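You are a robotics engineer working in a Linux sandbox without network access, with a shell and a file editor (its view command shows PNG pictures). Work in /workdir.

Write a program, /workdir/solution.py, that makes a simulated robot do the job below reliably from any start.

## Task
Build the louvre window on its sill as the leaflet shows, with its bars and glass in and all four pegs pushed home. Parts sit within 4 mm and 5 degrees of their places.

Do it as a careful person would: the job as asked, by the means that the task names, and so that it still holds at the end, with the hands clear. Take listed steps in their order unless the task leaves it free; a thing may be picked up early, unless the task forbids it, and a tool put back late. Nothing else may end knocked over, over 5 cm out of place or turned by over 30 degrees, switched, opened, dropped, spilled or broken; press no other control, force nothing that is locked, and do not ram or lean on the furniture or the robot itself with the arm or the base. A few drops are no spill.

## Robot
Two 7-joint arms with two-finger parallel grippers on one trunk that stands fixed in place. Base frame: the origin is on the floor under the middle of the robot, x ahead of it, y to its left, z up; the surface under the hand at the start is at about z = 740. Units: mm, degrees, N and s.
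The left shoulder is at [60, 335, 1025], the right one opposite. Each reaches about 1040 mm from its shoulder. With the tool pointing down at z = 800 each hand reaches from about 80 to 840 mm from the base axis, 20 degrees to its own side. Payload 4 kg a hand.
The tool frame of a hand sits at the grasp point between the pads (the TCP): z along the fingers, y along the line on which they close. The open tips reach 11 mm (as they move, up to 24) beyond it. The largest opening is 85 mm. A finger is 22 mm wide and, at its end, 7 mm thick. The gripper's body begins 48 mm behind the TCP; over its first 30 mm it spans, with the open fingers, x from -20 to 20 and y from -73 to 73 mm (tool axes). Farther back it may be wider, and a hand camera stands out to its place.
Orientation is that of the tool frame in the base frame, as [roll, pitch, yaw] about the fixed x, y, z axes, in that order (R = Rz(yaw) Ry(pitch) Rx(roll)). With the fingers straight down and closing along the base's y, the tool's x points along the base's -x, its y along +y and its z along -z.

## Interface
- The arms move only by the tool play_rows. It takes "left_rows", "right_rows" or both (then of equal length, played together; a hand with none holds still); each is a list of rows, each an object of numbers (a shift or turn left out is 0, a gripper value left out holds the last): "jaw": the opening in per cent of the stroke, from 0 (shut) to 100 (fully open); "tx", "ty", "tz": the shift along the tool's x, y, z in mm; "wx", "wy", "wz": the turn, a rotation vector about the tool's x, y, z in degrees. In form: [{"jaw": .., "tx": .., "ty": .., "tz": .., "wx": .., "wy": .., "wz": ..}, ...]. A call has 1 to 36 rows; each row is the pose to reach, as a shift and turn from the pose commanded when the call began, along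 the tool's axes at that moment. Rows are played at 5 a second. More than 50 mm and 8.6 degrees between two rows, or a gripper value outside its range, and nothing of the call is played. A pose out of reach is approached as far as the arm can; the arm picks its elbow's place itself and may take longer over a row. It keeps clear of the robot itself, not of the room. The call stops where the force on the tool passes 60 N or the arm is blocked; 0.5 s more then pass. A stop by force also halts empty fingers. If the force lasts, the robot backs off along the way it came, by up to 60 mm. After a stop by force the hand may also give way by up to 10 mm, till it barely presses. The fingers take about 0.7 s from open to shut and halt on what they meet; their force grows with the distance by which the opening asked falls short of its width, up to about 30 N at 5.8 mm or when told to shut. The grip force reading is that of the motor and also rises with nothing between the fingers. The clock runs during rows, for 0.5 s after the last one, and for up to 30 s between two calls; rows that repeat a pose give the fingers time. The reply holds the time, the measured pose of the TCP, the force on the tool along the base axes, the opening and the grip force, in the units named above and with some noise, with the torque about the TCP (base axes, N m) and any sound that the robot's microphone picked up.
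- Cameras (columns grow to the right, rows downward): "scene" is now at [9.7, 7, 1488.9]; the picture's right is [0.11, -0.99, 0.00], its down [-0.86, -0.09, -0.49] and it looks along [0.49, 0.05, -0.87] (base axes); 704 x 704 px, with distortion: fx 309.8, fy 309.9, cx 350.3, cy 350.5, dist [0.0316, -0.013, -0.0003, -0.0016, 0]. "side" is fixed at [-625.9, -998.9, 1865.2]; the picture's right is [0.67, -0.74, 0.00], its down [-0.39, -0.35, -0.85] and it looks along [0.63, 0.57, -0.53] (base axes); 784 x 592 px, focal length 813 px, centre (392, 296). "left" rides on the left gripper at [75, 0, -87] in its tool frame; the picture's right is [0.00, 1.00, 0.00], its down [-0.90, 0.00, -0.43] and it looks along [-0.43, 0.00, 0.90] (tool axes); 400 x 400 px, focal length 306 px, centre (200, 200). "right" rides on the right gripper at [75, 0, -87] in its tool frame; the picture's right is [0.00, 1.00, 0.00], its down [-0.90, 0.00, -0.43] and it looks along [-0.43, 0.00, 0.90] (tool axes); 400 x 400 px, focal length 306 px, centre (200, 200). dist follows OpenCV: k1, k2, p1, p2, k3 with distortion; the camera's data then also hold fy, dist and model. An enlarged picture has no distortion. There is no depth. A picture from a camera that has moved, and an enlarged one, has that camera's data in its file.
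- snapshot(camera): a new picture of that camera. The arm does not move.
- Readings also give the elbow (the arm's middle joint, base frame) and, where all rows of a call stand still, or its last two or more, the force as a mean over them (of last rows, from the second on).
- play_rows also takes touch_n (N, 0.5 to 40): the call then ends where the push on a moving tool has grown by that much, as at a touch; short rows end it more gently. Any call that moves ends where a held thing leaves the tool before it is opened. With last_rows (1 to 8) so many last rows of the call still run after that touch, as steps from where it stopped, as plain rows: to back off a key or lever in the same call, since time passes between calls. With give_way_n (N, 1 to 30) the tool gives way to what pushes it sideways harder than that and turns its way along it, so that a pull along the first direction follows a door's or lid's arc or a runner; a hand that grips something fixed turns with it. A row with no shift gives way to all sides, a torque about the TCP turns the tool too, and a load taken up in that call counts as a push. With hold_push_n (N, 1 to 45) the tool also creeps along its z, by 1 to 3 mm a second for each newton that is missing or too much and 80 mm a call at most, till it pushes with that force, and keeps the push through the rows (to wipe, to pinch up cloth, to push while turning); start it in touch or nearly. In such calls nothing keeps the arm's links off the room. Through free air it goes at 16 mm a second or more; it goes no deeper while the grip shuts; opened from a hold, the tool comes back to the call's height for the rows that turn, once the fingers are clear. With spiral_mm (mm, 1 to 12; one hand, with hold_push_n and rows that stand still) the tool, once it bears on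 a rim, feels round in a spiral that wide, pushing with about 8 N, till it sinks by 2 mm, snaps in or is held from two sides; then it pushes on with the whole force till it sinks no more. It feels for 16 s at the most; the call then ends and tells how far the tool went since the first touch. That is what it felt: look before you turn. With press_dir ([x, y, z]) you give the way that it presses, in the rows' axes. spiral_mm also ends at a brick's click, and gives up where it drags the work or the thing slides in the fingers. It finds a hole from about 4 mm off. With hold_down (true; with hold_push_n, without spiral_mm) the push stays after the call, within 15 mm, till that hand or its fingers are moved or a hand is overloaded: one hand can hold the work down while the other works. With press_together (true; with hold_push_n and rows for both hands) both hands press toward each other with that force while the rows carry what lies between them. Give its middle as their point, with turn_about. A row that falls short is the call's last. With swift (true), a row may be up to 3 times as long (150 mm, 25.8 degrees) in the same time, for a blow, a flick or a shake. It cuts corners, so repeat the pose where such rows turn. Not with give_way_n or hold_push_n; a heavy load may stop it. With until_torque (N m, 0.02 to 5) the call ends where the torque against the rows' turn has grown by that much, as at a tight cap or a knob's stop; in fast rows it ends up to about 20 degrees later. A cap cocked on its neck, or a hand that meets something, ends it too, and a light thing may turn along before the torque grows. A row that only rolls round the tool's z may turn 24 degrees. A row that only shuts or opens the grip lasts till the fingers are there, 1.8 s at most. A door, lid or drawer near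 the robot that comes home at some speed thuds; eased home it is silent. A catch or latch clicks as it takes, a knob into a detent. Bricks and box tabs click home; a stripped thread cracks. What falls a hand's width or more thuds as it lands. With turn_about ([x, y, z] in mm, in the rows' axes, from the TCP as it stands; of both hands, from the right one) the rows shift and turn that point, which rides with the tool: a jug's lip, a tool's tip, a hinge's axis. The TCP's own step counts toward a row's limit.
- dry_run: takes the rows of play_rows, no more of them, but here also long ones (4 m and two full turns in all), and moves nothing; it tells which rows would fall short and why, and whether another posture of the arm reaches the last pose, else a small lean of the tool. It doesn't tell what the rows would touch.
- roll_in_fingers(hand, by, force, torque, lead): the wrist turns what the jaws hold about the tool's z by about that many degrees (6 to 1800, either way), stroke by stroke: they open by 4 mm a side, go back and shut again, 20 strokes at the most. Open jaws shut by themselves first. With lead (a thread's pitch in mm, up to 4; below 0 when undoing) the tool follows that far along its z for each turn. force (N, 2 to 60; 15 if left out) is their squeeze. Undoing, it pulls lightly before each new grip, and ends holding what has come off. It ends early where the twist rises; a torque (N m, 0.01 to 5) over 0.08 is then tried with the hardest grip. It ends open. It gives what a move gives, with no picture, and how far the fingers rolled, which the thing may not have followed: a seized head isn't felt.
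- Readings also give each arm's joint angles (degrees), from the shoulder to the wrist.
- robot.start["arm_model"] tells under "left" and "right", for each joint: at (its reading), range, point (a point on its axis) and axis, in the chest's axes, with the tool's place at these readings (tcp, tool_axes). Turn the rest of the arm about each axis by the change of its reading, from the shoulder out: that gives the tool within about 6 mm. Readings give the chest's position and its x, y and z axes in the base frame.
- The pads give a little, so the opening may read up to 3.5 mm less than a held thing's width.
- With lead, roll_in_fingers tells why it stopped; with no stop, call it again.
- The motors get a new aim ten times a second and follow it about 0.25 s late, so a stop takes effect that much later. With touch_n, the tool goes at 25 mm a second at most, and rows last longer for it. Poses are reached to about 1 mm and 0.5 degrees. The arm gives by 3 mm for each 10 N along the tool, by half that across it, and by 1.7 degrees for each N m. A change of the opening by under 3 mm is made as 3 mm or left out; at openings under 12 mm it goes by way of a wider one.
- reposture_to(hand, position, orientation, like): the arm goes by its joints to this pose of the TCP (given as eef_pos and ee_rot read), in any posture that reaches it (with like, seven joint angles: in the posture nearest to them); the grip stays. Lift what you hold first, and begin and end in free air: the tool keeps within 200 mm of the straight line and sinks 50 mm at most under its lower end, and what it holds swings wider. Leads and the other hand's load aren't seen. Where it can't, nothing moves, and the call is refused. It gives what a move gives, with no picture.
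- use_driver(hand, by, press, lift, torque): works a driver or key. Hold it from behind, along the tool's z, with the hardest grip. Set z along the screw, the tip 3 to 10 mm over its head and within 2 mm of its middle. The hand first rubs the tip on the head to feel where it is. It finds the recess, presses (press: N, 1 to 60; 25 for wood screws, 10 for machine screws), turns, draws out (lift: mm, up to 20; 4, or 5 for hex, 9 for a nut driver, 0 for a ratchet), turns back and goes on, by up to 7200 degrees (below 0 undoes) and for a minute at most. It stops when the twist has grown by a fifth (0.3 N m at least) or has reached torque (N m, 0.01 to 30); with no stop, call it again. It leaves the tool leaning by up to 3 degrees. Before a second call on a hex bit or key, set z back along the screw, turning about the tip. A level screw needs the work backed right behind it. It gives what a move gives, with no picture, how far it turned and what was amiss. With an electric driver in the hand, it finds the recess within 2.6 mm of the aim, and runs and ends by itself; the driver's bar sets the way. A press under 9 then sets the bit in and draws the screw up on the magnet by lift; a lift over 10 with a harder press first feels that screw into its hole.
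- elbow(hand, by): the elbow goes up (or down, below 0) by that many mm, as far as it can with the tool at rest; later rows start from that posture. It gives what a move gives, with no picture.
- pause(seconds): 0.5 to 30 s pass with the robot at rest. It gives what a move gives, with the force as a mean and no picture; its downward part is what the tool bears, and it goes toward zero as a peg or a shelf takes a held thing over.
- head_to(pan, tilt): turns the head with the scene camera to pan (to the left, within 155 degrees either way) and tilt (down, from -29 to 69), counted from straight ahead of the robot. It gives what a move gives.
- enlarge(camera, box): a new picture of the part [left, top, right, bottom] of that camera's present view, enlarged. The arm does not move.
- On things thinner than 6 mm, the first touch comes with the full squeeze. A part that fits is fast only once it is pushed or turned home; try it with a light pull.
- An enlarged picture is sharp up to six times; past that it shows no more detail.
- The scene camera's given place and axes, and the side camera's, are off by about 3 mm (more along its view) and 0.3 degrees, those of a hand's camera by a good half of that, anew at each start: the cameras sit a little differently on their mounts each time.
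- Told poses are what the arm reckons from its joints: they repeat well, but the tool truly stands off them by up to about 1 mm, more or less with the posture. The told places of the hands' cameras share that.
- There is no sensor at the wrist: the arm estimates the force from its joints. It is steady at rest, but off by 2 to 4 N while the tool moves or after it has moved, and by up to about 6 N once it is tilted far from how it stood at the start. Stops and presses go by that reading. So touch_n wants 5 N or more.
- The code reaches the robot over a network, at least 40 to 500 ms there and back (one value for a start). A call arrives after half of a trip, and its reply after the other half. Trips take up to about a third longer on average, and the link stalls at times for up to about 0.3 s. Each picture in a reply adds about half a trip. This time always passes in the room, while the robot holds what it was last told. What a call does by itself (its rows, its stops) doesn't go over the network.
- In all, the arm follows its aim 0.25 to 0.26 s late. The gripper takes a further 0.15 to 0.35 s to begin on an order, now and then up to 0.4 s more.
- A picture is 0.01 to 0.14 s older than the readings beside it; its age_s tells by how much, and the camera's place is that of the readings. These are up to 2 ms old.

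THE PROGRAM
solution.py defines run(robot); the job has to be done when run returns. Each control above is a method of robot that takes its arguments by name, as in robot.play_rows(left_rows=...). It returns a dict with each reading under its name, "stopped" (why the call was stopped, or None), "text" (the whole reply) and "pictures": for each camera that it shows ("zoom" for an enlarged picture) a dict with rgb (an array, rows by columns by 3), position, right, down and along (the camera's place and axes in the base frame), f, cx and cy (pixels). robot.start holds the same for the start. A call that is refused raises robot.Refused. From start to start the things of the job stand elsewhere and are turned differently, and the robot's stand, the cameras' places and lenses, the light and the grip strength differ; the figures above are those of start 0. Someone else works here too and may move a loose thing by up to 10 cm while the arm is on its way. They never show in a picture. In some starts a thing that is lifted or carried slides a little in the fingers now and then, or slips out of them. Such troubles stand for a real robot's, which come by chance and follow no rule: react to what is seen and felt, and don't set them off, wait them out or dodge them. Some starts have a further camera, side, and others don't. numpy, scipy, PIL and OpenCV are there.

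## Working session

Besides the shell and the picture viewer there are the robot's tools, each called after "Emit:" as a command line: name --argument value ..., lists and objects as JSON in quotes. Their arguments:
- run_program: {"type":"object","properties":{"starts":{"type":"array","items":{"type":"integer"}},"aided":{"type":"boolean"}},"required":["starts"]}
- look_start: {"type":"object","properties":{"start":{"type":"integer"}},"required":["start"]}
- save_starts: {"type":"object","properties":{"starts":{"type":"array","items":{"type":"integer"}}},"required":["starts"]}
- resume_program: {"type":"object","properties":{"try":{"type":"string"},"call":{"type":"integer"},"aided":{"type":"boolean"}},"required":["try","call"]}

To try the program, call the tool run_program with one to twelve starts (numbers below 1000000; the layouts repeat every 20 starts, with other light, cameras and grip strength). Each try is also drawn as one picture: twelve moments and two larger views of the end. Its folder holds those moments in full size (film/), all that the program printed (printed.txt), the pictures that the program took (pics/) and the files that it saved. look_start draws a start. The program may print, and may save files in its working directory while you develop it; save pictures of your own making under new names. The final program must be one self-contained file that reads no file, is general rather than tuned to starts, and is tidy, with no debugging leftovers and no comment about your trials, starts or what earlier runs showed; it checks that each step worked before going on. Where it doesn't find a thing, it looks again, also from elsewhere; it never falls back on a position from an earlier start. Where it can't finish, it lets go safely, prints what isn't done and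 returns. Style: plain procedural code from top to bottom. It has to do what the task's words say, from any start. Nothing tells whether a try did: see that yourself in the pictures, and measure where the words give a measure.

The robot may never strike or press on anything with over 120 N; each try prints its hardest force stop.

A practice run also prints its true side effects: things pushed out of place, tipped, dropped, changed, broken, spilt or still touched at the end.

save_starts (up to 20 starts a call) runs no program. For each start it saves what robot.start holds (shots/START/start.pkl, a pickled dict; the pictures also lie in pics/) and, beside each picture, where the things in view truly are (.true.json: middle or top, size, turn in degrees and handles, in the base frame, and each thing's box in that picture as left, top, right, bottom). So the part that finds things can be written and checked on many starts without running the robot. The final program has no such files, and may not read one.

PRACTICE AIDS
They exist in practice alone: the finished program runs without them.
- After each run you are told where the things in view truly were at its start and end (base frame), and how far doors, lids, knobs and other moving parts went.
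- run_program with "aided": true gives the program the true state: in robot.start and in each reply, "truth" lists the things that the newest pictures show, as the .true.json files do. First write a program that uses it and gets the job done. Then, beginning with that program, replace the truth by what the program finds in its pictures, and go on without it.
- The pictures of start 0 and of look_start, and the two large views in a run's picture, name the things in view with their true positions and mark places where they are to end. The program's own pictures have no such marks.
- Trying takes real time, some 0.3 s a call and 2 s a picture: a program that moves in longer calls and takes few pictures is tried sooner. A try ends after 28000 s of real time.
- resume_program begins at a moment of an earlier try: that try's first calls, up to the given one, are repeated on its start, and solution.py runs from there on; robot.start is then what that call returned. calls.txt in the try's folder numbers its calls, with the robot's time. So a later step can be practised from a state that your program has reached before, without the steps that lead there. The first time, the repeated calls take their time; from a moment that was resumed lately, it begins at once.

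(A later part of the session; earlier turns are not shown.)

```bash
cd /workdir; cat dev/30_motion.py dev/40_find.py
```

```text
# ---------------------------------------------------------------- motion

def tool_pose(hand):
    pose = shift(*job["last"][hand + "_eef_pos"])
    pose[:3, :3] = Rotation.from_euler("xyz", job["last"][hand + "_ee_rot"], degrees=True).as_matrix()
    return pose


def finger_reach(opening):
    """How far the finger tips lie beyond the grasp point."""
    return 24 - 57 * (1 - np.sqrt(1 - (opening / 114 - 0.1) ** 2))


def call(control, **arguments):
    """Works a control of the robot, and makes sure that the hands still hold their parts."""
    reply = getattr(job["robot"], control)(**arguments)
    job["last"] = {**job["last"], **reply}
    for hand in HANDS:
        relocate(job[hand], tool_pose(hand))
        for part in contents(job[hand]):
            if reply[hand + "_width"] < job[hand]["width"] - 3:
                part["holder"] = None
                set_jaws(hand, job[hand]["width"] + 12)
                raise Trouble("the %s slipped out of the fingers" % part["name"])
    return reply


def path(start, poses, stride):
    """Even steps along straight legs through the poses, with a rest at each corner."""
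    steps = []
    for pose in poses:
        twist = between(start, pose)
        count = int(np.ceil(max(norm(twist[:3]) / stride, norm(twist[3:]) / 7.5)))
        steps += [start @ from_twist(twist * (i + 1) / count) for i in range(count)] + [pose]
        start = pose
    return steps


def as_row(start, end):
    return dict(zip(("tx", "ty", "tz", "wx", "wy", "wz"), map(float, between(start, end))))


def play(hand, start, steps, opening=None, **options):
    """Plays the steps as rows. Tells whether they ran to their end."""
    while steps:
        batch, steps = steps[:36], steps[36:]
        rows = [as_row(start, step) for step in batch]
        if opening is not None:
            rows = [{**row, "jaw": float(min(opening / 0.85, 100))} for row in rows]
        reply = call("play_rows", **{hand + "_rows": rows}, **options)
        if reply["stopped"]:
            call("pause", seconds=0.5)
        if reply["stopped"] or "out of reach" in reply["text"]:
            return False
        start = batch[-1]
    return True


def follow(hand, steps, opening=None):
    """Plays the steps through free air, going on past one that lies a little out of reach. Tells whether it got there."""
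    for _ in range(4):
        steps = path(tool_pose(hand), steps[:1], 45.0)[:-2] + steps
        done = play(hand, tool_pose(hand), steps, opening)
        misses = np.array([norm(between(step, tool_pose(hand))) for step in steps])
        job[hand]["trail"] += steps[:misses.argmin() + 1]
        if misses[-1] > 5: note("SHORT", hand, fmt(between(steps[-1], tool_pose(hand))), job["last"][hand + "_joint angles"], DBG["reply"]["text"].count("out of reach"))  #D
        if done or misses.min() > 45 or "out of reach" not in job["last"]["text"]:
            return done
        steps = steps[misses.argmin() + 2:] or steps[-1:]
    return False


def move(hand, *poses, stride=40.0, opening=None):
    """Moves the tool through free air, by way of the poses."""
    if max(strain(hand, pose) for pose in poses) > 12: note("STRAIN", hand, fmt([strain(hand, pose) for pose in poses]))  #D
    follow(hand, path(tool_pose(hand), poses, stride), opening)
    if norm(between(poses[-1], tool_pose(hand))) > 15:
        raise Trouble("the %s arm did not get where it was sent" % hand)


def settle(hand, goal, point=(0, 0, 0)):
    """Moves the tool to the goal nearby, and a point that rides with it exactly so."""
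    move(hand, goal, stride=10.0)
    for _ in range(2):
        miss = apply(goal, point) - apply(tool_pose(hand), point)
        if norm(miss) > 0.6:
            move(hand, shift(*miss) @ tool_pose(hand))


def feel(hand, goal, force, stride=2.0):
    """Moves the tool until it meets something. Tells whether it reached the goal first."""
    return play(hand, tool_pose(hand), path(tool_pose(hand), [goal], stride), touch_n=force)


def wiggle(hand, way, radius):
    """Moves the tool in small circles while it presses lightly along the way."""
    start = tool_pose(hand)
    way = way @ start[:3, :3]
    axes = Rotation.align_vectors([way], [UP])[0].as_matrix()
    circles = [(min(i, 24 - i, 3) / 3 * radius, i * np.pi / 6) for i in range(1, 25)]
    steps = [start @ shift(*axes @ (r * np.cos(angle), r * np.sin(angle), 0)) for r, angle in circles]
    play(hand, start, steps, hold_push_n=6, press_dir=way.tolist())


def press(way, distance, force):
    """Presses the right hand along the way until it stands firm about distance mm ahead, with that force at most.

    The left hand bears the push. The arms give under it, so after each step they are driven back
    toward their lines, and in the end they are eased off together. What sticks is rocked from side to side.
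    """
    def readings(name):
        return np.array([job["last"][hand + name] for hand in HANDS])

    def drive(steps, shares, rocking=0.0):
        aims[:] += steps
        shifts = np.multiply.outer(shares, steps)
        shifts[:, 1] += rocking
        rows = {hand + "_rows": [as_row(tools[i], shift(*step) @ tools[i]) for step in shifts[:, i]] for i, hand in enumerate(HANDS)}
        return not call("play_rows", **rows)["stopped"]

    tools, origins, unloaded = [tool_pose(hand) for hand in HANDS], readings("_eef_pos"), readings("_force")
    phase = np.arange(1, 13) * np.pi / 6
    figure = 5 * np.outer(np.sin(phase), np.cross(UP, way)) + 3 * np.outer(np.sin(2 * phase), UP)
    aims, before = np.zeros((2, 3)), 0.0
    for _ in range(50):
        gone, load = readings("_eef_pos") - origins, readings("_force") - unloaded
        depth = (gone[1] - gone[0]) @ way
        note("press", fmt(gone), fmt(aims - gone), fmt(load), job["last"]["left_ee_rot"], job["last"]["right_ee_rot"])  #D
        if norm(load).max() > force * (1 if depth < distance else 0.75) or norm(aims - gone).max() > 36 or depth > distance + 8:
            break
        across = 0.15 * load - 0.5 * gone
        along = [-1.5 * gone[0] @ way, 2.2 + np.clip(depth - before, 0, 2)]
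        stuck = depth - before < 0.7 and norm(load[1]) > 20
        before = depth
        if not drive(across + np.outer(along - across @ way, way), *((np.ones(12), figure) if stuck else ([0.7, 1],))):
            return
    drive(readings("_eef_pos") - origins - aims, np.r_[1:9, 8] / 8)
    note("eased", "%.1f of %.1f" % (depth, distance), fmt(readings("_eef_pos") - origins), fmt(readings("_force") - unloaded), job["last"]["right_joint angles"])  #D


def set_jaws(hand, opening):
    """Opens or shuts the fingers to that many mm, and gives their opening."""
    call("play_rows", **{hand + "_rows": [{"jaw": float(min(opening / 0.85, 100))}] * 2})
    return job["last"][hand + "_width"]


def raised(pose, by):
    return shift(z=by) @ pose


def backed(tool, by):
    """The tool's pose, drawn back upward in the plane between its fingers."""
    way = UP - tool[:3, 1] * tool[2, 1]
    return shift(*way * by / norm(way)) @ tool


def strain(hand, pose):
    """How far the arm would be stretched or folded beyond its easy reach."""
    reach = norm(apply(pose, (0, 0, -WRIST)) - SHOULDER[hand])
    return max(255 - reach, reach - 680, 0)


def aloft(hand, pose, height):
    """The tool's pose, raised to that height. Unless it bears a large part, it is tipped as its reach requires."""
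    pose = raised(pose, max(height - pose[2, 3], 0))
    if any(part["name"] != "peg" for part in contents(job[hand])):
        return pose
    tipped = [pose @ turn("y", angle) for angle in (0, 15, -15, 30, -30)]
    tipped += [shift(*pose[:3, 3]) @ turn("y", -angle) @ shift(*-pose[:3, 3]) @ pose for angle in (10, 20, 30)]
    tipped += [pose @ turn("y", angle) for angle in (45, -45)]
    return min(tipped, key=lambda tool: strain(hand, tool) + 999 * (tool[2, 2] > -0.45))


def travel(hand, goal, opening=None, height=CLEAR):
    """Goes up, over everything on the table, and down to the goal."""
    start = tool_pose(hand)
    way = [aloft(hand, pose, height) for pose in (start, goal)]
    if norm(start[:2, 3] - goal[:2, 3]) < 15 and norm(between(start, goal)[3:]) < 10:
        way = []
    move(hand, *way, goal, opening=opening)


def descend(hand, goal):
    """Comes down the last of the way to the goal, feeling for what may be in between."""
    if not feel(hand, goal, 10, stride=5.0):
        raise Trouble("something is in the way of the %s hand" % hand)


def park():
    """Puts the empty hands out of the way, their elbows out of the head's view."""
    for hand, side in zip(HANDS, (1, -1)):
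        if contents(job[hand]):
            continue
        goal = shift(450, 410 * side, 1180) @ pointing(0, 30 * side)
        try:
            if norm(between(tool_pose(hand), goal)) > 10:
                travel(hand, goal)
        except Trouble:
            if tool_pose(hand)[2, 3] < CLEAR + 40:
                raise
        if np.abs(np.subtract(job["last"][hand + "_joint angles"], PARKED)).max() > 35:
            note("reposture", hand, job["last"][hand + "_joint angles"], job["last"][hand + "_elbow"])  #D
            try:
                call("reposture_to", hand=hand, position=goal[:3, 3].tolist(), orientation=[180.0, 0.0, side * -150.0], like=PARKED)
            except job["robot"].Refused as refusal:
                print("The %s arm keeps its posture: %s" % (hand, refusal))
            note("    ->", job["last"][hand + "_joint angles"], job["last"][hand + "_elbow"], pp(tool_pose(hand)))  #D

# ---------------------------------------------------------------- finding things

def spot(views, thing, span=(8, 8, 0, 0, 0, 3)):
    """Fits a thing that stands on the table to the views. Tells whether it is there; if not, it keeps its pose."""
    before = thing["pose"]
    there = measure(views, thing, span, ON_TABLE) > 0.55
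    note("spot", thing["name"], [v["id"] for v in views], pp(thing["pose"]), fmt(between(before, thing["pose"])), "%.2f" % support(views, thing))  #D
    if not there:
        draw(views, [thing])  #D
        relocate(thing, before)
    return there


def find(thing):
    """Searches the table round a thing with the head's camera and, failing that, with a free hand's."""
    span = (200, 170, 0, 0, 0, 45)
    park()
    region = [corners(thing) + (x, y, 0) for x in (-span[0], span[0]) for y in (-span[1], span[1])]
    if spot([look("scene", np.vstack(region))], thing, span):
        spot([look("scene", corners(thing), 30)], thing)
        return
    x, y = thing["pose"][:2, 3]
    hand, side = ("left", 1) if y > 0 else ("right", -1)
    for ahead in () if contents(job[hand]) else (0, -100, 100):
        travel(hand, shift(x + ahead - 100, y, 1170) @ pointing(0, 15 * side))
        if spot([look(hand)], thing, span):
            return
    raise Trouble("cannot find the " + thing["name"])


def survey():
    """Finds the sill, the rail and the holders of the other parts, each on its side of the table."""
    sill = new_part("sill", beam_model(124, 370, 40, FRAME_X, (18.8, 28.8), 5.25, -15), shift(550, 30, TABLE + 40))
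    rail = new_part("head rail", beam_model(58, 350, 32, 0, (19.6, 29.6), 6.4, -16), shift(450, 30, TABLE + 32))
    rack = new_part("bar rack", block_model(220, 80, 40), shift(520, -220, TABLE + 40))
    block = new_part("peg block", block_model(55, 128, 37), shift(520, -340, TABLE + 37))
    stand = new_part("jamb stand", block_model(220, 80, 40), shift(520, 300, TABLE + 40))
    crate = new_part("rack of glass", model([]), shift(550, 450, TABLE + 10))
    job.update(sill=sill, rail=rail, rack=rack, block=block)
    job["bars"] = [new_part("bar", bar_model(), shift(42 * k, 0, -32), rack) for k in range(-2, 3)]
    job["jambs"] = [new_part("jamb", jamb_model(side), shift(-60 * side), stand) for side in (1, -1)]
    job["blades"] = [new_part("glass blade", blade_model(), shift(0, y) @ turn("z", 90), crate) for y in (-36, 0, 36)]
    job["pegs"] = [new_part("peg", peg_model(), shift(-27.5, y, -14), block) for y in (-48, -16, 16, 48)]
    things = [sill, rail, rack, block, stand]
    for thing in things:
        find(thing)
    calibrate(things)
    find(crate)


def calibrate(things):
    """Fits the cameras' mounts, so that all their views agree on the things on the table."""
    sill, rail = things[:2]
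    for _ in range(3):
        close = []
        middle = (sill["pose"][:3, 3] + rail["pose"][:3, 3]) / 2
        for hand, side in (("right", -1), ("left", 1)):
            close.append(look(hand))
            for yaw, back, aside, lean in ((-15, 30, 80, 0), (15, 120, 0, 15), (75, 40, 30, 0)):
                move(hand, shift(middle[0] - back, middle[1] + side * aside, CLEAR) @ turn("z", side * yaw) @ pointing(lean))
                close.append(look(hand))
            park()
        far = [look("scene", np.vstack([corners(thing) for thing in group]), 30) for group in (things[:2], things[2:4], things[4:])]
        if fit_mounts(close, far, things):
            return
        for thing in things:
            find(thing)
    raise Trouble("the cameras do not agree on where the things are")


def fit_mounts(close, far, things):
    """Places the things by the hands' views, and the head's camera by the things. Tells whether the views then agree."""
    free = [(thing, ON_TABLE) for thing in things]
    slack = {hand: (2, 2, 2, 0.2, 0.2, 0.2) for hand in HANDS}
    for thing in things:
        search(close, thing, (25, 25, 0, 0, 0, 2))
    fit(close, free, 6.0, slack)
    align(far[0], things[0], (25, 25, 0, 0, 0, 2))
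    for view in far:
        view["pose"] = far[0]["pose"]
    for reach in (5.0, 2.0):
        mounts = fit(close + far, free, reach, {"scene": (3, 3, 6, 0.3, 0.3, 0.3), **slack})
    agreement = [support(views, thing) for views in (close[:4], close[4:], far) for thing in things[:2]]
    for camera, mount in mounts.items(): note("mount", camera, pp(mount))  #D
    for thing in things: note(thing["name"], pp(thing["pose"]), fmt([support([v], thing) for v in close + far], 2))  #D
    note("agreement", fmt(agreement, 2))  #D
    if min(agreement) > 0.7:
        for camera, mount in mounts.items():
            job[camera]["mount"] = mount
    return min(agreement) > 0.7


def view_window():
    """A picture of the window with the arms out of the way; the sill and a head rail on it are fitted to it."""
    sill, rail = job["sill"], job["rail"]
    for _ in range(2):
        park()
        views = [look("scene", np.vstack([corners(sill), corners(sill) + (-60, 0, 0), apply(sill["pose"], [(FRAME_X, y, 245) for y in (-175, 175)])]), 20)]
        if spot(views, sill):
            if rail["home"]:
                measure(views, rail, (4, 4, 2, 1, 1, 1), (2, 2, 0.3, 0.3, 0.3, 0.5))
            return views
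        find(sill)
    raise Trouble("cannot see the sill")


def seat_of(part):
    """Where a part belongs, on the sill or the head rail as that stands now."""
    return part["beam"]["pose"] @ part["seat"]


def inspect(views, part):
    """Looks for a part in its seat, where it then counts as held by the sill. Tells whether it is home."""
    before, guesses, found = part["pose"], [(0, IN_SEAT[part["name"]])], []
    if part["name"] == "peg":
        guesses += [(out, (4, 2.5, 1, 0, 0, 10)) for out in range(42, 0, -7)]
    for out, play in guesses:
        mouth = {"pose": seat_of(part), "model": model([])}
        part.update(holder=mouth, pose=seat_of(part) @ shift(-out))
        found.append((measure(views, mouth, play, np.array(play) / 2 + 0.3), part["pose"]))
        if found[-1][0] > 0.95:
            break
    seen, part["pose"] = max(found, key=lambda result: result[0])
    off = between(seat_of(part), part["pose"])
    note("inspect", part["name"], views[0]["id"], fmt(off), fmt([f[0] for f in found], 2)); draw(views, [job["sill"], part])  #D
    if seen > (0.85 if part["name"] == "peg" else 0.6):
        part.update(holder=job["sill"], home=max(abs(off[0]), abs(off[1]) - 1, off[2]) < 2.5)
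    else:
        part.update(holder=None, home=False, pose=before)
    return part["home"]


def find_rail():
    """Finds the head rail where it lies on the table."""
    rail = job["rail"]
    rail["pose"] = raised(level(rail["pose"]), TABLE + 32 - rail["pose"][2, 3])
    find(rail)


def find_stray(part):
    """Finds a part that is neither in the fingers nor in its seat."""
    holder, place = part["store"]
    if holder is None:
        return find_rail()
    part.update(holder=holder, pose=holder["pose"] @ place)
    views = [look("scene", corners(holder), 30)]
    spot(views, holder)
    views = [look("scene", corners(part), 30)]
    note("stray", part["name"], views[0]["id"], support(views, part)); draw(views, [holder, part])  #D
    if support(views, part) < 0.7:
        part["holder"] = None
        raise Trouble("cannot find the " + part["name"])
```

```bash
cd /workdir; cat dev/50_handle.py
```

```text
# ---------------------------------------------------------------- handling parts

def held(hand):
    return contents(job[hand])[0]


def pick(hand, part, grip, opening, width, hover, lift):
    """Takes a part from above and lifts it, unless the hand has it; grip is the tool's pose in the part's frame."""
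    if part["holder"] is job[hand]:
        return
    base = part["holder"] or part
    for _ in range(4):
        travel(hand, backed(part["pose"] @ grip, hover), opening)
        views = [look(hand, corners(base), 25)]
        if not spot(views, base):
            find(base)
            continue
        draw(views, [base] + contents(base))  #D
        goal = part["pose"] @ grip
        move(hand, backed(goal, 50))
        if feel(hand, goal, 10, stride=5.0):
            note("grip", part["name"], fmt(between(goal, tool_pose(hand))), job["last"][hand + "_joint angles"])  #D
            if abs(set_jaws(hand, 0) - width) < 3:
                part["holder"] = job[hand]
                job[hand].update(width=width, trail=[])
                if lift:
                    move(hand, backed(tool_pose(hand), lift), stride=15.0)
                job[hand]["trail"] = [tool_pose(hand)]
                return
            note("WIDTH", job["last"][hand + "_width"])  #D
            set_jaws(hand, opening)
        move(hand, backed(tool_pose(hand), hover))
    raise Trouble("cannot get hold of the " + part["name"])


def tool_for(hand, goal):
    """The tool's pose that puts the held part at the goal."""
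    return goal @ inverse(held(hand)["pose"]) @ tool_pose(hand)


def sight(hand, anchors, margin):
    """Measures the held part, which may have slid, against the parts that it is to meet.

    Gives how far it is from where it was thought to be, or None if it or they are not seen.
    """
    part, tool = held(hand), tool_pose(hand)
    before, points, found = part["pose"], corners(part), []
    views = [look(hand, points[points[:, 2] < points[:, 2].min() + 130], margin), look("scene", points, 70)]
    for view in views:
        align(view, anchors[0], (3, 3, 3, 0, 0, 0))
    fit(views, [(anchor, np.zeros(6)) for anchor in anchors], 1.5, {view["camera"]: LENS for view in views})
    for slide, span in ((0, (10, 2, 20, 1, 5, 1)), (25, (12, 2, 15, 1, 8, 1)), (0, (25, 3, 25, 2, 15, 2))):
        job[hand]["pose"], part["pose"] = tool, before
        relocate(job[hand], backed(tool, -slide))
        found.append((measure(views, job[hand], span, np.array(IN_FINGERS) * (3 if found else 1)), part["pose"]))
        if found[-1][0] > 0.85:
            break
    seen, part["pose"] = max(found, key=lambda result: result[0])
    job[hand]["pose"] = tool
    note("sight", [v["id"] for v in views], fmt(between(tool, part["pose"] @ inverse(before) @ tool)), "held", fmt([f[0] for f in found], 2), fmt([support([v], job[hand]) for v in views], 2), "anchors", fmt([support([v], a) for a in anchors for v in views], 2), [fmt(apply(v["pose"] @ inverse(v["told"] @ job[v["camera"]]["mount"]), points.mean(0)) - points.mean(0), 1) for v in views]); draw(views, [job[hand]] + anchors)  #D
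    if seen > 0.68 and support(views, anchors[0]) > 0.6:
        return norm(corners(part) - points).max()
    part["pose"] = before
    return None


def slide_in(hand, seat, way, force, circles, short):
    """Pushes the held part along the way to its seat; where it sticks, with circles of these radii.

    Tells whether it got there, or less than short mm from it.
    """
    part = held(hand)

    def left():
        note("in", fmt(between(seat, part["pose"]), 2), fmt(job["last"][hand + "_force"]))  #D
        return (seat[:3, 3] - part["pose"][:3, 3]) @ way
    for radius in (0, *circles):
        if radius:
            wiggle(hand, way, radius)
        feel(hand, shift(*way * (left() + 4)) @ tool_pose(hand), force)
        if left() < short:
            return True
    return False


def insert(hand, anchors, seat, entry, lead, force, gap, circles=(), short=6.0):
    """Puts the held part into the seat, which is a pose on the first of the anchors.

    entry leads from the seat to where the part just meets the mouth, in the part's frame.
    lead is the point that goes in first. Before each go it is measured, gap mm from the mouth.
    """
    part, entry = held(hand), np.array(entry, float)
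    out = entry / norm(entry)
    way = -seat[:3, :3] @ out
    for _ in range(5):
        move(hand, tool_for(hand, seat @ shift(*entry + gap * out)), stride=15.0)
        error = sight(hand, anchors, gap + 20)
        if error is None:
            raise Trouble("the %s or its place is not to be seen where it should be" % part["name"])
        if error > 8:
            continue
        settle(hand, tool_for(hand, seat @ shift(*entry + 5 * out)), apply(inverse(tool_pose(hand)) @ part["pose"], lead))
        note("lined", fmt(apply(part["pose"], lead) - apply(seat @ shift(*entry + 5 * out), lead), 2), fmt(between(seat, part["pose"])[3:], 2), job["last"][hand + "_joint angles"])  #D
        if slide_in(hand, seat, way, force, circles, short):
            return
        depth = (part["pose"][:3, 3] - apply(seat, entry)) @ way
        move(hand, shift(*-way * (depth + 8)) @ tool_pose(hand), stride=3.0)
    raise Trouble("the %s does not go in" % part["name"])


def let_go(hand, opening, back=60.0):
    held(hand)["holder"] = None
    set_jaws(hand, opening)
    move(hand, backed(tool_pose(hand), back), stride=15.0)


def retrace(hand):
    """Carries the held part back along the way it came, to just over where it was taken."""
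    trail = job[hand]["trail"][::-1]
    follow(hand, [step for pose, after in zip([tool_pose(hand)] + trail, trail) for step in path(pose, [after], 45.0)[:-1]])
    job[hand]["trail"] = [tool_pose(hand)]


def put_down(hand):
    """Lowers the held part until it rests on something, and lets go."""
    feel(hand, raised(tool_pose(hand), TABLE - 8 - corners(held(hand))[:, 2].min()), 8, stride=3.0)
    let_go(hand, job[hand]["width"] + 15)
```

```bash
cd /workdir; cat dev/60_steps.py dev/90_run.py; cat dev/dbg.py; cat dev/off.py
```

```text
# ---------------------------------------------------------------- bars, jambs and glass

def bar_seat(hole):
    """A bar's place on the sill, turned so that the right hand reaches it at ease."""
    seat = shift(BAR_X, hole * BAR_PITCH, -BAR_DEPTH)
    heading = np.degrees(np.arctan2(*(apply(job["sill"]["pose"], seat[:3, 3]) - SHOULDER["right"])[1::-1]))
    return seat @ turn("z", (heading - yaw_of(job["sill"]["pose"])) / 2 - 10)


def steady_bar(hand):
    """Eases the grip, and lets the bar come to rest between the fingers."""
    call("play_rows", **{hand + "_rows": [{"jaw": 13.5 / 0.85}] * 8})


def put_bar(bar):
    hand = "right"
    pick(hand, bar, shift(z=BAR_LENGTH - 12) @ pointing(22), 30, 10, hover=60, lift=72)
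    move(hand, tool_for(hand, raised(seat_of(bar), BAR_DEPTH + 38)))
    insert(hand, [job["sill"]], seat_of(bar), (0, 0, BAR_DEPTH), (0, 0, 0), 9, gap=38)
    steady_bar(hand)
    let_go(hand, 30, 45)


def put_jamb(jamb):
    hand, sill = "left", job["sill"]
    pick(hand, jamb, shift(z=JAMB_HEIGHT + 7) @ pointing(18), 55, 28, hover=60, lift=70)
    x, y, _ = apply(inverse(sill["pose"]), jamb["pose"][:3, 3])
    way = [(min(x, -125), y), (-125, jamb["seat"][1, 3]), jamb["seat"][:2, 3]]
    move(hand, *[tool_for(hand, sill["pose"] @ shift(x, y, TENON + 40)) for x, y in way], stride=25.0)
    insert(hand, [sill], seat_of(jamb), (0, 0, TENON), (0, 0, -TENON), 12, gap=40)
    let_go(hand, 55)


def put_blade(blade):
    hand = "left"
    pick(hand, blade, shift(z=64) @ pointing(0, 90), 24, 5, hover=170, lift=90)
    travel(hand, tool_for(hand, seat_of(blade) @ shift(z=125)), height=1110)
    insert(hand, [job["sill"], *job["jambs"]], seat_of(blade), (0, 0, CLIP_DEPTH + 8), (0, 0, 0), 8, gap=28)
    let_go(hand, 16, 70)


# ---------------------------------------------------------------- the head rail

def stand_bars():
    """Stands the bars upright, for they can lean in their holes by more than those of the head rail take up."""
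    hand = "right"
    for _ in range(10):
        views, leans = view_window(), []
        for bar in job["bars"]:
            if inspect(views, bar):
                top = seat_of(bar) @ shift(z=BAR_LENGTH)
                leans.append((top, apply(bar["pose"], (0, 0, BAR_LENGTH)) - top[:3, 3]))
        note("LEANS", *[fmt(lean[:2]) for _, lean in leans])  #D
        leans = [(top, lean) for top, lean in leans if norm(lean[:2]) > 2.5]
        if not leans:
            return
        for top, lean in leans:
            upright = top @ shift(-5, 0, 4) @ pointing(22)
            travel(hand, backed(shift(*lean) @ upright, 30), 24, height=1045)
            settle(hand, shift(*lean) @ upright)
            set_jaws(hand, 0)
            settle(hand, raised(upright, -0.5))
            steady_bar(hand)
            set_jaws(hand, 24)
            move(hand, backed(tool_pose(hand), 30), stride=15.0)


def pick_rail(lift):
    pick("left", job["rail"], shift(z=-6) @ turn("x", -12) @ pointing(0, 90), 85, 58, hover=150, lift=lift)


def lay_rail():
    """Lays the held head rail on the table, far enough from the sill for the pegs to go in."""
    hand, sill = "left", job["sill"]
    aside = apply(inverse(sill["pose"]), job["rail"]["pose"][:3, 3])[1]
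    travel(hand, tool_for(hand, sill["pose"] @ shift(-62 - PEG_ROOM - 35, aside, 4)), height=tool_pose(hand)[2, 3])
    put_down(hand)


def clear_rail():
    """Moves the head rail if it lies in the way of the sill's pegs."""
    rail = job["rail"]
    for _ in range(3):
        if not rail["holder"]:
            find_rail()
            if apply(inverse(job["sill"]["pose"]), corners(rail))[:, 0].max() < -62 - PEG_ROOM:
                return
        pick_rail(12)
        lay_rail()
    raise Trouble("the head rail lies in the way of the pegs")


def put_rail(rail):
    hand, sill = "left", job["sill"]
    if rail["holder"]:
        pick_rail(60)
        lay_rail()
    stand_bars()
    find_rail()
    pick_rail(30)
    travel(hand, tool_for(hand, raised(seat_of(rail), TENON + 25)), height=1100)
    insert(hand, [sill, *job["jambs"]], seat_of(rail), (0, 0, TENON), (0, 0, -32), 8, gap=25, circles=(3, 5), short=4.0)
    let_go(hand, 85, 40)


# ---------------------------------------------------------------- pegs

def peg_grip(roll=0):
    return turn("x", roll) @ shift(-19, 0, 12) @ pointing(14)


def gap_to_rack(points):
    pose, half = solids_of(job["rack"])[0]
    return (np.abs(apply(inverse(pose), points)) - half)[:, :2].max(1).min()


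def next_peg():
    """An end peg of the block, with the roll of the grip, away from the other pegs, that the arm needs for it."""
    pegs = contents(job["block"])
    if not pegs: return job["pegs"][0]  #D

    def cost(choice):
        peg, roll = choice
        fingers = apply(peg["pose"] @ peg_grip(roll), [(x, y, z) for x in (-11, 11) for y in (-21, 21) for z in (-5, 24)])
        drawn = peg["pose"] @ shift(-PEG_SHAFT - 6) @ peg_grip(roll)
        return strain("right", drawn) + 20 * max(-gap_to_rack(fingers), 0)
    peg, roll = min([(pegs[0 if roll >= 0 else -1], roll) for roll in ROLLS], key=cost)
    peg["roll"] = roll
    return peg


def room_for_pegs(pegs):
    """The least shift of the peg block that lets the fingers draw each peg out past the bar rack."""
    sweep = [(x, y, 0) for x in range(-88, 1, 4) for y in (-21, 0, 21)]
    points = np.vstack([corners(job["block"])] + [apply(peg["pose"], sweep) for peg in pegs])
    steps = sorted(((x, y, 0) for x in range(-44, 45, 2) for y in range(-44, 1, 2)), key=np.linalg.norm)
    return next((step for step in steps if gap_to_rack(points + step) > 1), (0, 0, 0))


def fetch_peg(peg):
    """Draws a peg out of the block."""
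    hand, block = "right", job["block"]
    pick(hand, peg, peg_grip(peg["roll"]), 22, 15, hover=100, lift=0)
    aside = shift(*room_for_pegs([peg] + contents(block)))
    note("aside", fmt(aside[:3, 3]), "roll", peg["roll"])  #D
    relocate(block, aside @ block["pose"])
    move(hand, aside @ tool_pose(hand), tool_for(hand, aside @ peg["pose"] @ shift(-PEG_SHAFT - 6)), stride=6.0)
    peg["pose"] = peg["pose"] @ turn("x", peg["roll"])
    job[hand]["trail"] = [tool_pose(hand)]


def rolled(hand, axis, tool, liked=0):
    """The turn about a peg's axis that lets the arm reach a tool pose, which is given in the peg's frame."""
    return turn("x", min(ROLLS, key=lambda roll: strain(hand, axis @ turn("x", roll) @ tool) + abs(roll - liked) / 100))


def back_beam(peg):
    """Sets the shut left fingers against the back of the beam, in line with the peg."""
    seat = seat_of(peg)
    tool = shift(11.5 - 2 * peg["seat"][0, 3], 0, -3) @ pointing(0, 90) @ shift(z=-24)
    goal = seat @ rolled("left", seat, tool) @ tool
    behind = shift(*7 * seat[:3, 0]) @ goal
    travel("left", raised(behind, 30), opening=0)
    descend("left", behind)
    feel("left", goal, 6, stride=1.0)
    note("backed", fmt(apply(inverse(seat) @ tool_pose("left"), (0, 0, 24)) + (2 * peg["seat"][0, 3], 0, 0)), fmt(job["last"]["left_force"]), job["last"]["left_joint angles"], job["last"]["left_elbow"])  #D


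def hands_off(peg):
    """Takes both hands away along the peg's axis, the right one upward as well."""
    way = seat_of(peg)[:3, 0]
    move("left", shift(*8 * way) @ tool_pose("left"), stride=5.0)
    move("right", shift(*-12 * way) @ tool_pose("right"), shift(*40 * UP - 40 * way) @ tool_pose("right"), stride=10.0)


def start_peg(peg):
    """Sets a peg into its hole, and wedges it there as far as the grip bears."""
    hand = "right"
    if peg["holder"] is job["block"]:
        fetch_peg(peg)
    seat = seat_of(peg)
    start = seat @ rolled(hand, seat @ shift(-PEG_SHAFT - 20), peg_grip()) @ shift(30 - PEG_SHAFT)
    travel(hand, tool_for(hand, start @ shift(-50)))
    back_beam(peg)
    insert(hand, [peg["beam"]], start, (-30, 0, 0), (PEG_SHAFT, 0, 0), 8, gap=20, short=25.5)
    press(seat[:3, 0], 0, 18)
    peg["holder"] = None
    set_jaws(hand, 24)


def push_peg(peg):
    """Pushes a peg home with the edge of the shut right fingertips, held so that the wrist bears little of it."""
    hand, seat = "right", seat_of(peg)
    proud = -between(seat, peg["pose"])[0]
    lean, low = (20, 4) if peg["beam"] is job["sill"] else (55, 1)
    tool = shift(-proud - PEG_HEAD - 14, 0, -low) @ pointing(lean) @ shift(11, 0, -24)
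    ready = seat @ rolled(hand, seat, tool, 19 if peg["seat"][1, 3] > 0 else 0) @ tool
    travel(hand, raised(ready, 35), opening=0)
    back_beam(peg)
    descend(hand, ready)
    settle(hand, shift(*8 * seat[:3, 0]) @ ready)
    press(seat[:3, 0], proud + 6, 44)


def put_peg(peg):
    if peg["beam"] is job["sill"]:
        clear_rail()
    if peg["holder"] is job["sill"]:
        push_peg(peg)
    else:
        start_peg(peg)
    hands_off(peg)


# ---------------------------------------------------------------- the job

def install(part, beam, seat, put):
    """Works at a part until a picture shows it home in its seat on the beam."""
    if any(p["home"] and p["name"] == part["name"] and p["beam"] is beam and norm(p["seat"][:3, 3] - seat[:3, 3]) < 1 for p in job["parts"]): return  #D
    part.update(beam=beam, seat=seat)
    for attempt in range(7):
        dev_save("%s%d_%d" % (part["name"], sum(p["home"] and p["name"] == part["name"] for p in job["parts"]) + 1, attempt))  #D
        try:
            put(part)
        except Trouble as trouble:
            note("TROUBLE", trouble); dev_trouble()  #D
            print("Looking again, as %s." % trouble)
            park()
            for hand in HANDS:
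                if contents(job[hand]):
                    retrace(hand)
        views = view_window()
        if any(part["holder"] is job[hand] for hand in HANDS):
            continue
        if inspect(views, part):
            return
        if part["holder"] is None:
            find_stray(part)
    raise Trouble("the %s does not go home" % part["name"])


def build():
    """The leaflet's steps, in their order."""
    sill, rail = job["sill"], job["rail"]
    for bar, hole in zip(job["bars"], (2, 1, 0, -1, -2)):
        install(bar, sill, bar_seat(hole), put_bar)
    for jamb, y in zip(job["jambs"], (JAMB_Y, -JAMB_Y)):
        install(jamb, sill, shift(FRAME_X, y), put_jamb)
    for y in (JAMB_Y, -JAMB_Y):
        install(next_peg(), sill, shift(-62, y, -15), put_peg)
    for index, blade in enumerate(job["blades"]):
        install(blade, sill, shift(FRAME_X) @ clip_frame(index), put_blade)
    install(rail, sill, shift(FRAME_X, 0, JAMB_HEIGHT + 32), put_rail)
    for y in (JAMB_Y, -JAMB_Y):
        install(next_peg(), rail, shift(-29, y, -16), put_peg)


def stand_down():
    """Puts down what the hands hold, where it came from if the way there is free, and parks them."""
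    for hand in HANDS:
        for step in (retrace, put_down):
            try:
                if contents(job[hand]):
                    step(hand)
            except (Trouble, job["robot"].Refused) as trouble:
                print("While standing down:", trouble)
    try:
        park()
    except (Trouble, job["robot"].Refused) as trouble:
        print("While standing down:", trouble)


def run(robot):
    job.clear()
    job.update(robot=robot, last=dict(robot.start), parts=[])
    dev_start(robot)  #D
    try:
        if not dev_resume():  #D
            set_up_cameras(); survey()  #D
        #F set_up_cameras()
        #F survey()
        build()
    except (Trouble, robot.Refused) as trouble:
        note("GAVE UP", trouble); dev_trouble()  #D
        print("Stopping, as %s." % trouble)
        stand_down()
    missing = [part["name"] for part in job["parts"] if part["name"] in IN_SEAT and not part["home"]]
    print("Not in place: %s." % ", ".join(missing) if missing else "The window is built.")


# ================================================================ development only
import pickle, time
DBG={'n':0,'calls':0,'views':[]}
def fmt(a,n=1): return '['+' '.join('%.*f'%(n,x) for x in np.ravel(a))+']'
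def pp(P): return fmt(P[:3,3])+fmt(Rotation.from_matrix(P[:3,:3]).as_euler('xyz',degrees=True),2)
def note(*a):
    with open('log.txt','a') as f: print('%d'%DBG['calls'],*a,file=f)
def dev_start(robot):
    DBG.update(n=0,calls=0,views=[])
    class R:
        Refused=robot.Refused; start=robot.start
        def __getattr__(s,k):
            def f(**kw):
                r=getattr(robot,k)(**kw); DBG['calls']+=1
                if k!='enlarge' and not(k=='pause' and DBG.get('reply',{}).get('stopped')): DBG['reply']=r
                if k=='enlarge': DBG['rgb']=r['pictures']['zoom']['rgb']
                if r.get('truth'): DBG['truth']=r['truth']
                if k in('play_rows','reposture_to'):
                    hs=[h for h in HANDS if h+'_rows' in kw] or HANDS
                    snd=[l for l in r['text'].splitlines() if 'sound' in l.lower() or 'heard' in l.lower()]
                    if r['stopped'] or snd or max(norm(np.array(r[h+'_force'])) for h in hs)>7 or DBG.get('loud'):
                        note('   >',k,*[(h[0],fmt(r[h+'_eef_pos']),fmt(r[h+'_force']),r[h+'_width']) for h in hs],(r['stopped'] or '').replace('the force on the tool changed by as much as was asked','TOUCH').split('; the commanded pose')[0][:250],*snd)
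                return r
            return f
    job['robot']=R()
_look=look
def look(camera, points=None, margin=15.0):
    v=_look(camera,points,margin); v['id']=DBG['calls']; v['rgb']=DBG['rgb']
    d={k:v[k] for k in('camera','told','f','centre','arms','pose','id')}; d['rgb']=cv2.imencode('.jpg',v['rgb'][...,::-1],[1,97])[1]
    d['parts']=[(p['name'],p['pose']) for p in job['parts']]; d['tool']={h:tool_pose(h) for h in HANDS}
    with open('views.pkl','ab') as f: pickle.dump(d,f)
    return v
def overlay(view,parts,size=600):
    k=size/view['rgb'].shape[0]; im=cv2.resize(np.ascontiguousarray(view['rgb'][...,::-1]),None,fx=k,fy=k,interpolation=cv2.INTER_CUBIC)
    for part in parts:
        P,way,off=match_edges(view,part,1.0)
        for u,o in zip(project(view,apply(part['pose'],P))*k-.5,off):
            cv2.circle(im,(int(u[0]*16),int(u[1]*16)),16,(0,255,0) if abs(o)<0.8 else (255,0,255),-1,cv2.LINE_AA,4)
    cv2.putText(im,str(view['id']),(5,20),0,.7,(0,255,255),2)
    return im
def draw(views,parts):
    for v in views: cv2.imwrite('ov%04d.jpg'%v['id'],overlay(v,parts))
def dev_save(name):
    name=name.replace(' ','_'); note('==== SAVE',name,'call',DBG['calls'])
    pickle.dump({k:v for k,v in job.items() if k not in('robot','last')},open('job_%s.pkl'%name,'wb'))
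def dev_load(path):
    job.update(pickle.load(open(path,'rb')))
    for h in HANDS: relocate(job[h],tool_pose(h))
def dev_resume():
    if RESUME: dev_load(RESUME)
    if 'dev_hook' in globals(): dev_hook()
    return bool(RESUME)
def dev_trouble():
    note(DBG['reply']['text'])
    dev_save('trouble%d'%DBG['calls'])
    for c,p in(('scene',[(300,-550,740),(800,600,1000)]),('left',None),('right',None)): draw([look(c,p)],[])
_next_peg=next_peg
def next_peg():
    for p in job['pegs']:
        if 'seat' in p and not p['home']: return p
    return _next_peg()
import sys; sys.path.insert(0,"/workdir/dev")
import glob, time, pickle, sys
src=''.join(open(f).read() for f in sorted(glob.glob('/workdir/dev/[1-8]0_*.py')))
exec(compile(src,'lib','exec'))
np.set_printoptions(precision=2,suppress=True,linewidth=170)
def fmt(a,n=1): return '['+' '.join('%.*f'%(n,x) for x in np.ravel(a))+']'
def pp(P): return fmt(P[:3,3])+fmt(Rotation.from_matrix(P[:3,:3]).as_euler('xyz',degrees=True),2)
def unpack(d):
    v=dict(d); rgb=cv2.imdecode(d['rgb'],1); v['rgb']=rgb; v.update(develop(rgb)); return v
def survey(path):
    rec=pickle.load(open(path,'rb')); job.clear(); job.update(rec['job'],parts=[]); V={}
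    for d in rec['views']: V.setdefault(d['tag'],[]).append(unpack(d))
    T={}
    for t in rec['truth']: T.setdefault(t['name'],[]).append(t)
    return V,T
def overlay(view,parts,size=600):
    k=size/view['rgb'].shape[0]; im=cv2.resize(view['rgb'][...,::-1],None,fx=k,fy=k,interpolation=cv2.INTER_CUBIC)
    for part in parts:
        P,way,off=match_edges(view,part,1.0)
        for u,o in zip(project(view,apply(part['pose'],P))*k-.5,off):
            cv2.circle(im,(int(u[0]*16),int(u[1]*16)),18,(0,255,0) if abs(o)<0.7 else (255,0,255),-1,cv2.LINE_AA,4)
    return im
def sheet(ims,cols,path='/tmp/a.png'):
    ims=list(ims); ims+=[ims[0]*0]*(-len(ims)%cols)
    cv2.imwrite(path,np.vstack([np.hstack(ims[i:i+cols]) for i in range(0,len(ims),cols)]))

SILL=beam_model(124,370,40,-33,(18.8,28.8),5.25,-15); RAIL=beam_model(58,350,32,0,(19.6,29.6),6.4,-16)
def calib(V,T):
    s=T['window sill'][0]; r=T['head rail'][0]
    sill=new_part('sill',SILL,shift(*s['centre'][:2],780)@turn('z',s['yaw']+90)); rail=new_part('rail',RAIL,shift(*r['centre'][:2],772)@turn('z',r['yaw']+90))
    vs=V['sill']+V['rail']+V['cal']; fl=(10,10,0,0,0,5)
    for reach in(6,2):
        m=fit(vs,[(sill,fl),(rail,fl)],reach,{'scene':(4,4,6,.4,.4,.4),'left':(2,2,2,.25,.25,.25),'right':(2,2,2,.25,.25,.25)})
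        for c in m: job[c]['mount']=m[c]
    for l in V.values():
        for v in l: v['pose']=v['told']@job[v['camera']]['mount']
    return sill,rail
def onplane(view,px,z):
    d=view['pose'][:3,:3]@np.r_[(np.array(px)-view['centre'])/view['f'],1]; e=view['pose'][:3,3]; return e+d*(z-e[2])/d[2]
def fit_params(views,part,make,p0,slack,pslack,reach=3):
    """joint fit of pose and model params (numeric derivative of the matched points by nearest counterpart)"""
    from scipy.spatial import cKDTree
    p=np.array(p0,float); prior=part['pose']
    for reach in np.geomspace(reach,1,7):
        part['model']=make(p); rows=[];offs=[]
        for v in views:
            P,way,off=match_edges(v,part,reach); ok=np.isfinite(off); P,way,off=P[ok],way[ok],off[ok]
            if not len(P): continue
            loc=way@part['pose'][:3,:3]; row=[np.c_[loc,np.radians(np.cross(P,loc))]]
            for i in range(len(p)):
                q=p.copy(); q[i]+=0.02; e=outline(v,{**part,'model':make(q)},True)[:,:3]
                d=e[cKDTree(e).query(P)[1]]-P; d[norm(d)>0.2]=0; row.append(((d*loc).sum(1)/0.02)[:,None])
            rows.append(np.hstack(row)); offs.append(off)
        A=np.vstack(rows); b=np.concatenate(offs); sl=np.r_[slack,pslack]+1e-4; drift=np.r_[between(prior,part['pose']),p-p0]; st=np.zeros(len(sl))
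        for sp in reach*np.array([1,.5,.3,.25]):
            W=A.T/(1+((b-A@st)/sp)**2)**2; st=np.linalg.solve(W@A+np.diag(sl**-2.),W@b-drift/sl**2)
        part['pose']=part['pose']@from_twist(st[:6]); p+=st[6:]
    part['model']=make(p); return p

def load_views(run):
    out={}
    with open('/workdir/runs/%s/views.pkl'%run,'rb') as f:
        while True:
            try: d=pickle.load(f)
            except EOFError: return out
            out[d['id']]=d
def unpack2(d):
    v=dict(d); rgb=np.ascontiguousarray(cv2.imdecode(d['rgb'],1)[...,::-1]); v['rgb']=rgb; v.update(develop(rgb)); return v
def note(*a): print(*a)
def draw(*a): pass
def restore(run,name,d=None):
    job.clear(); job.update(pickle.load(open('/workdir/runs/%s/job_%s.pkl'%(run,name),'rb')))
    if d:
        for p,(n,P) in zip(job['parts'],d['parts']): p['pose']=P
```

```bash
cd /workdir; ls runs | tail -40; ls; cat lg.sh; cat mont.py; ls runs/035_start47 | head -30
```

```text
022_start22
023_start23
023_start25
023_start27
023_start28
024_start25
025_start23
026_start40
026_start41
026_start42
026_start43
026_start44
026_start45
026_start46
026_start47
026_start48
026_start49
026_start50
026_start51
027_start46
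028_start46
029_start46
030_start46
031_start46
032_start46
033_start46
034_start46
035_start40
035_start41
035_start43
035_start45
035_start47
035_start49
035_start50
035_start52
035_start53
035_start54
035_start55
035_start56
036_start40
__pycache__
bak
bak2
build.sh
dev
lg.sh
mont.py
pics
prof.py
runs
shots
solution.py
start0
sub.py
#!/bin/bash
# lg.sh run [tail]: the log without routine lines
cut -c1-${3:-200} /workdir/runs/$1*/log.txt | grep -v "> play_rows ('l'.*('r'.*) $" | grep -v '^left\|^right\|^chest\|^head' | awk '/ press /{p=$0; n++; next} n{print "  (" n " presses, last:) " p; n=0} {print}' | tail -n ${2:-60}
import sys
from PIL import Image, ImageDraw
# usage: mont.py out cols size files...
out,cols,size=sys.argv[1],int(sys.argv[2]),int(sys.argv[3]); fs=sys.argv[4:]
rows=(len(fs)+cols-1)//cols
ims=[Image.open(f).convert('RGB') for f in fs]
h=int(size*ims[0].height/ims[0].width)
W=Image.new('RGB',(cols*size,rows*h))
for j,(f,im) in enumerate(zip(fs,ims)):
    s=min(size/im.width,h/im.height)
    im=im.resize((int(im.width*s),int(im.height*s)),Image.LANCZOS)
    ImageDraw.Draw(im).text((3,3),f.split('/')[-1],fill=(255,255,0))
    W.paste(im,((j%cols)*size,(j//cols)*h))
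W.save(out)
calls.txt
film
film.png
job_bar1_0.pkl
job_bar2_0.pkl
job_bar3_0.pkl
job_bar4_0.pkl
job_bar5_0.pkl
job_jamb1_0.pkl
job_jamb2_0.pkl
job_peg1_0.pkl
job_peg1_1.pkl
job_peg2_0.pkl
job_trouble268.pkl
log.txt
ov0036.jpg
ov0043.jpg
ov0044.jpg
ov0053.jpg
ov0055.jpg
ov0062.jpg
ov0063.jpg
ov0071.jpg
ov0073.jpg
ov0080.jpg
ov0081.jpg
ov0089.jpg
ov0091.jpg
ov0098.jpg
ov0099.jpg
```

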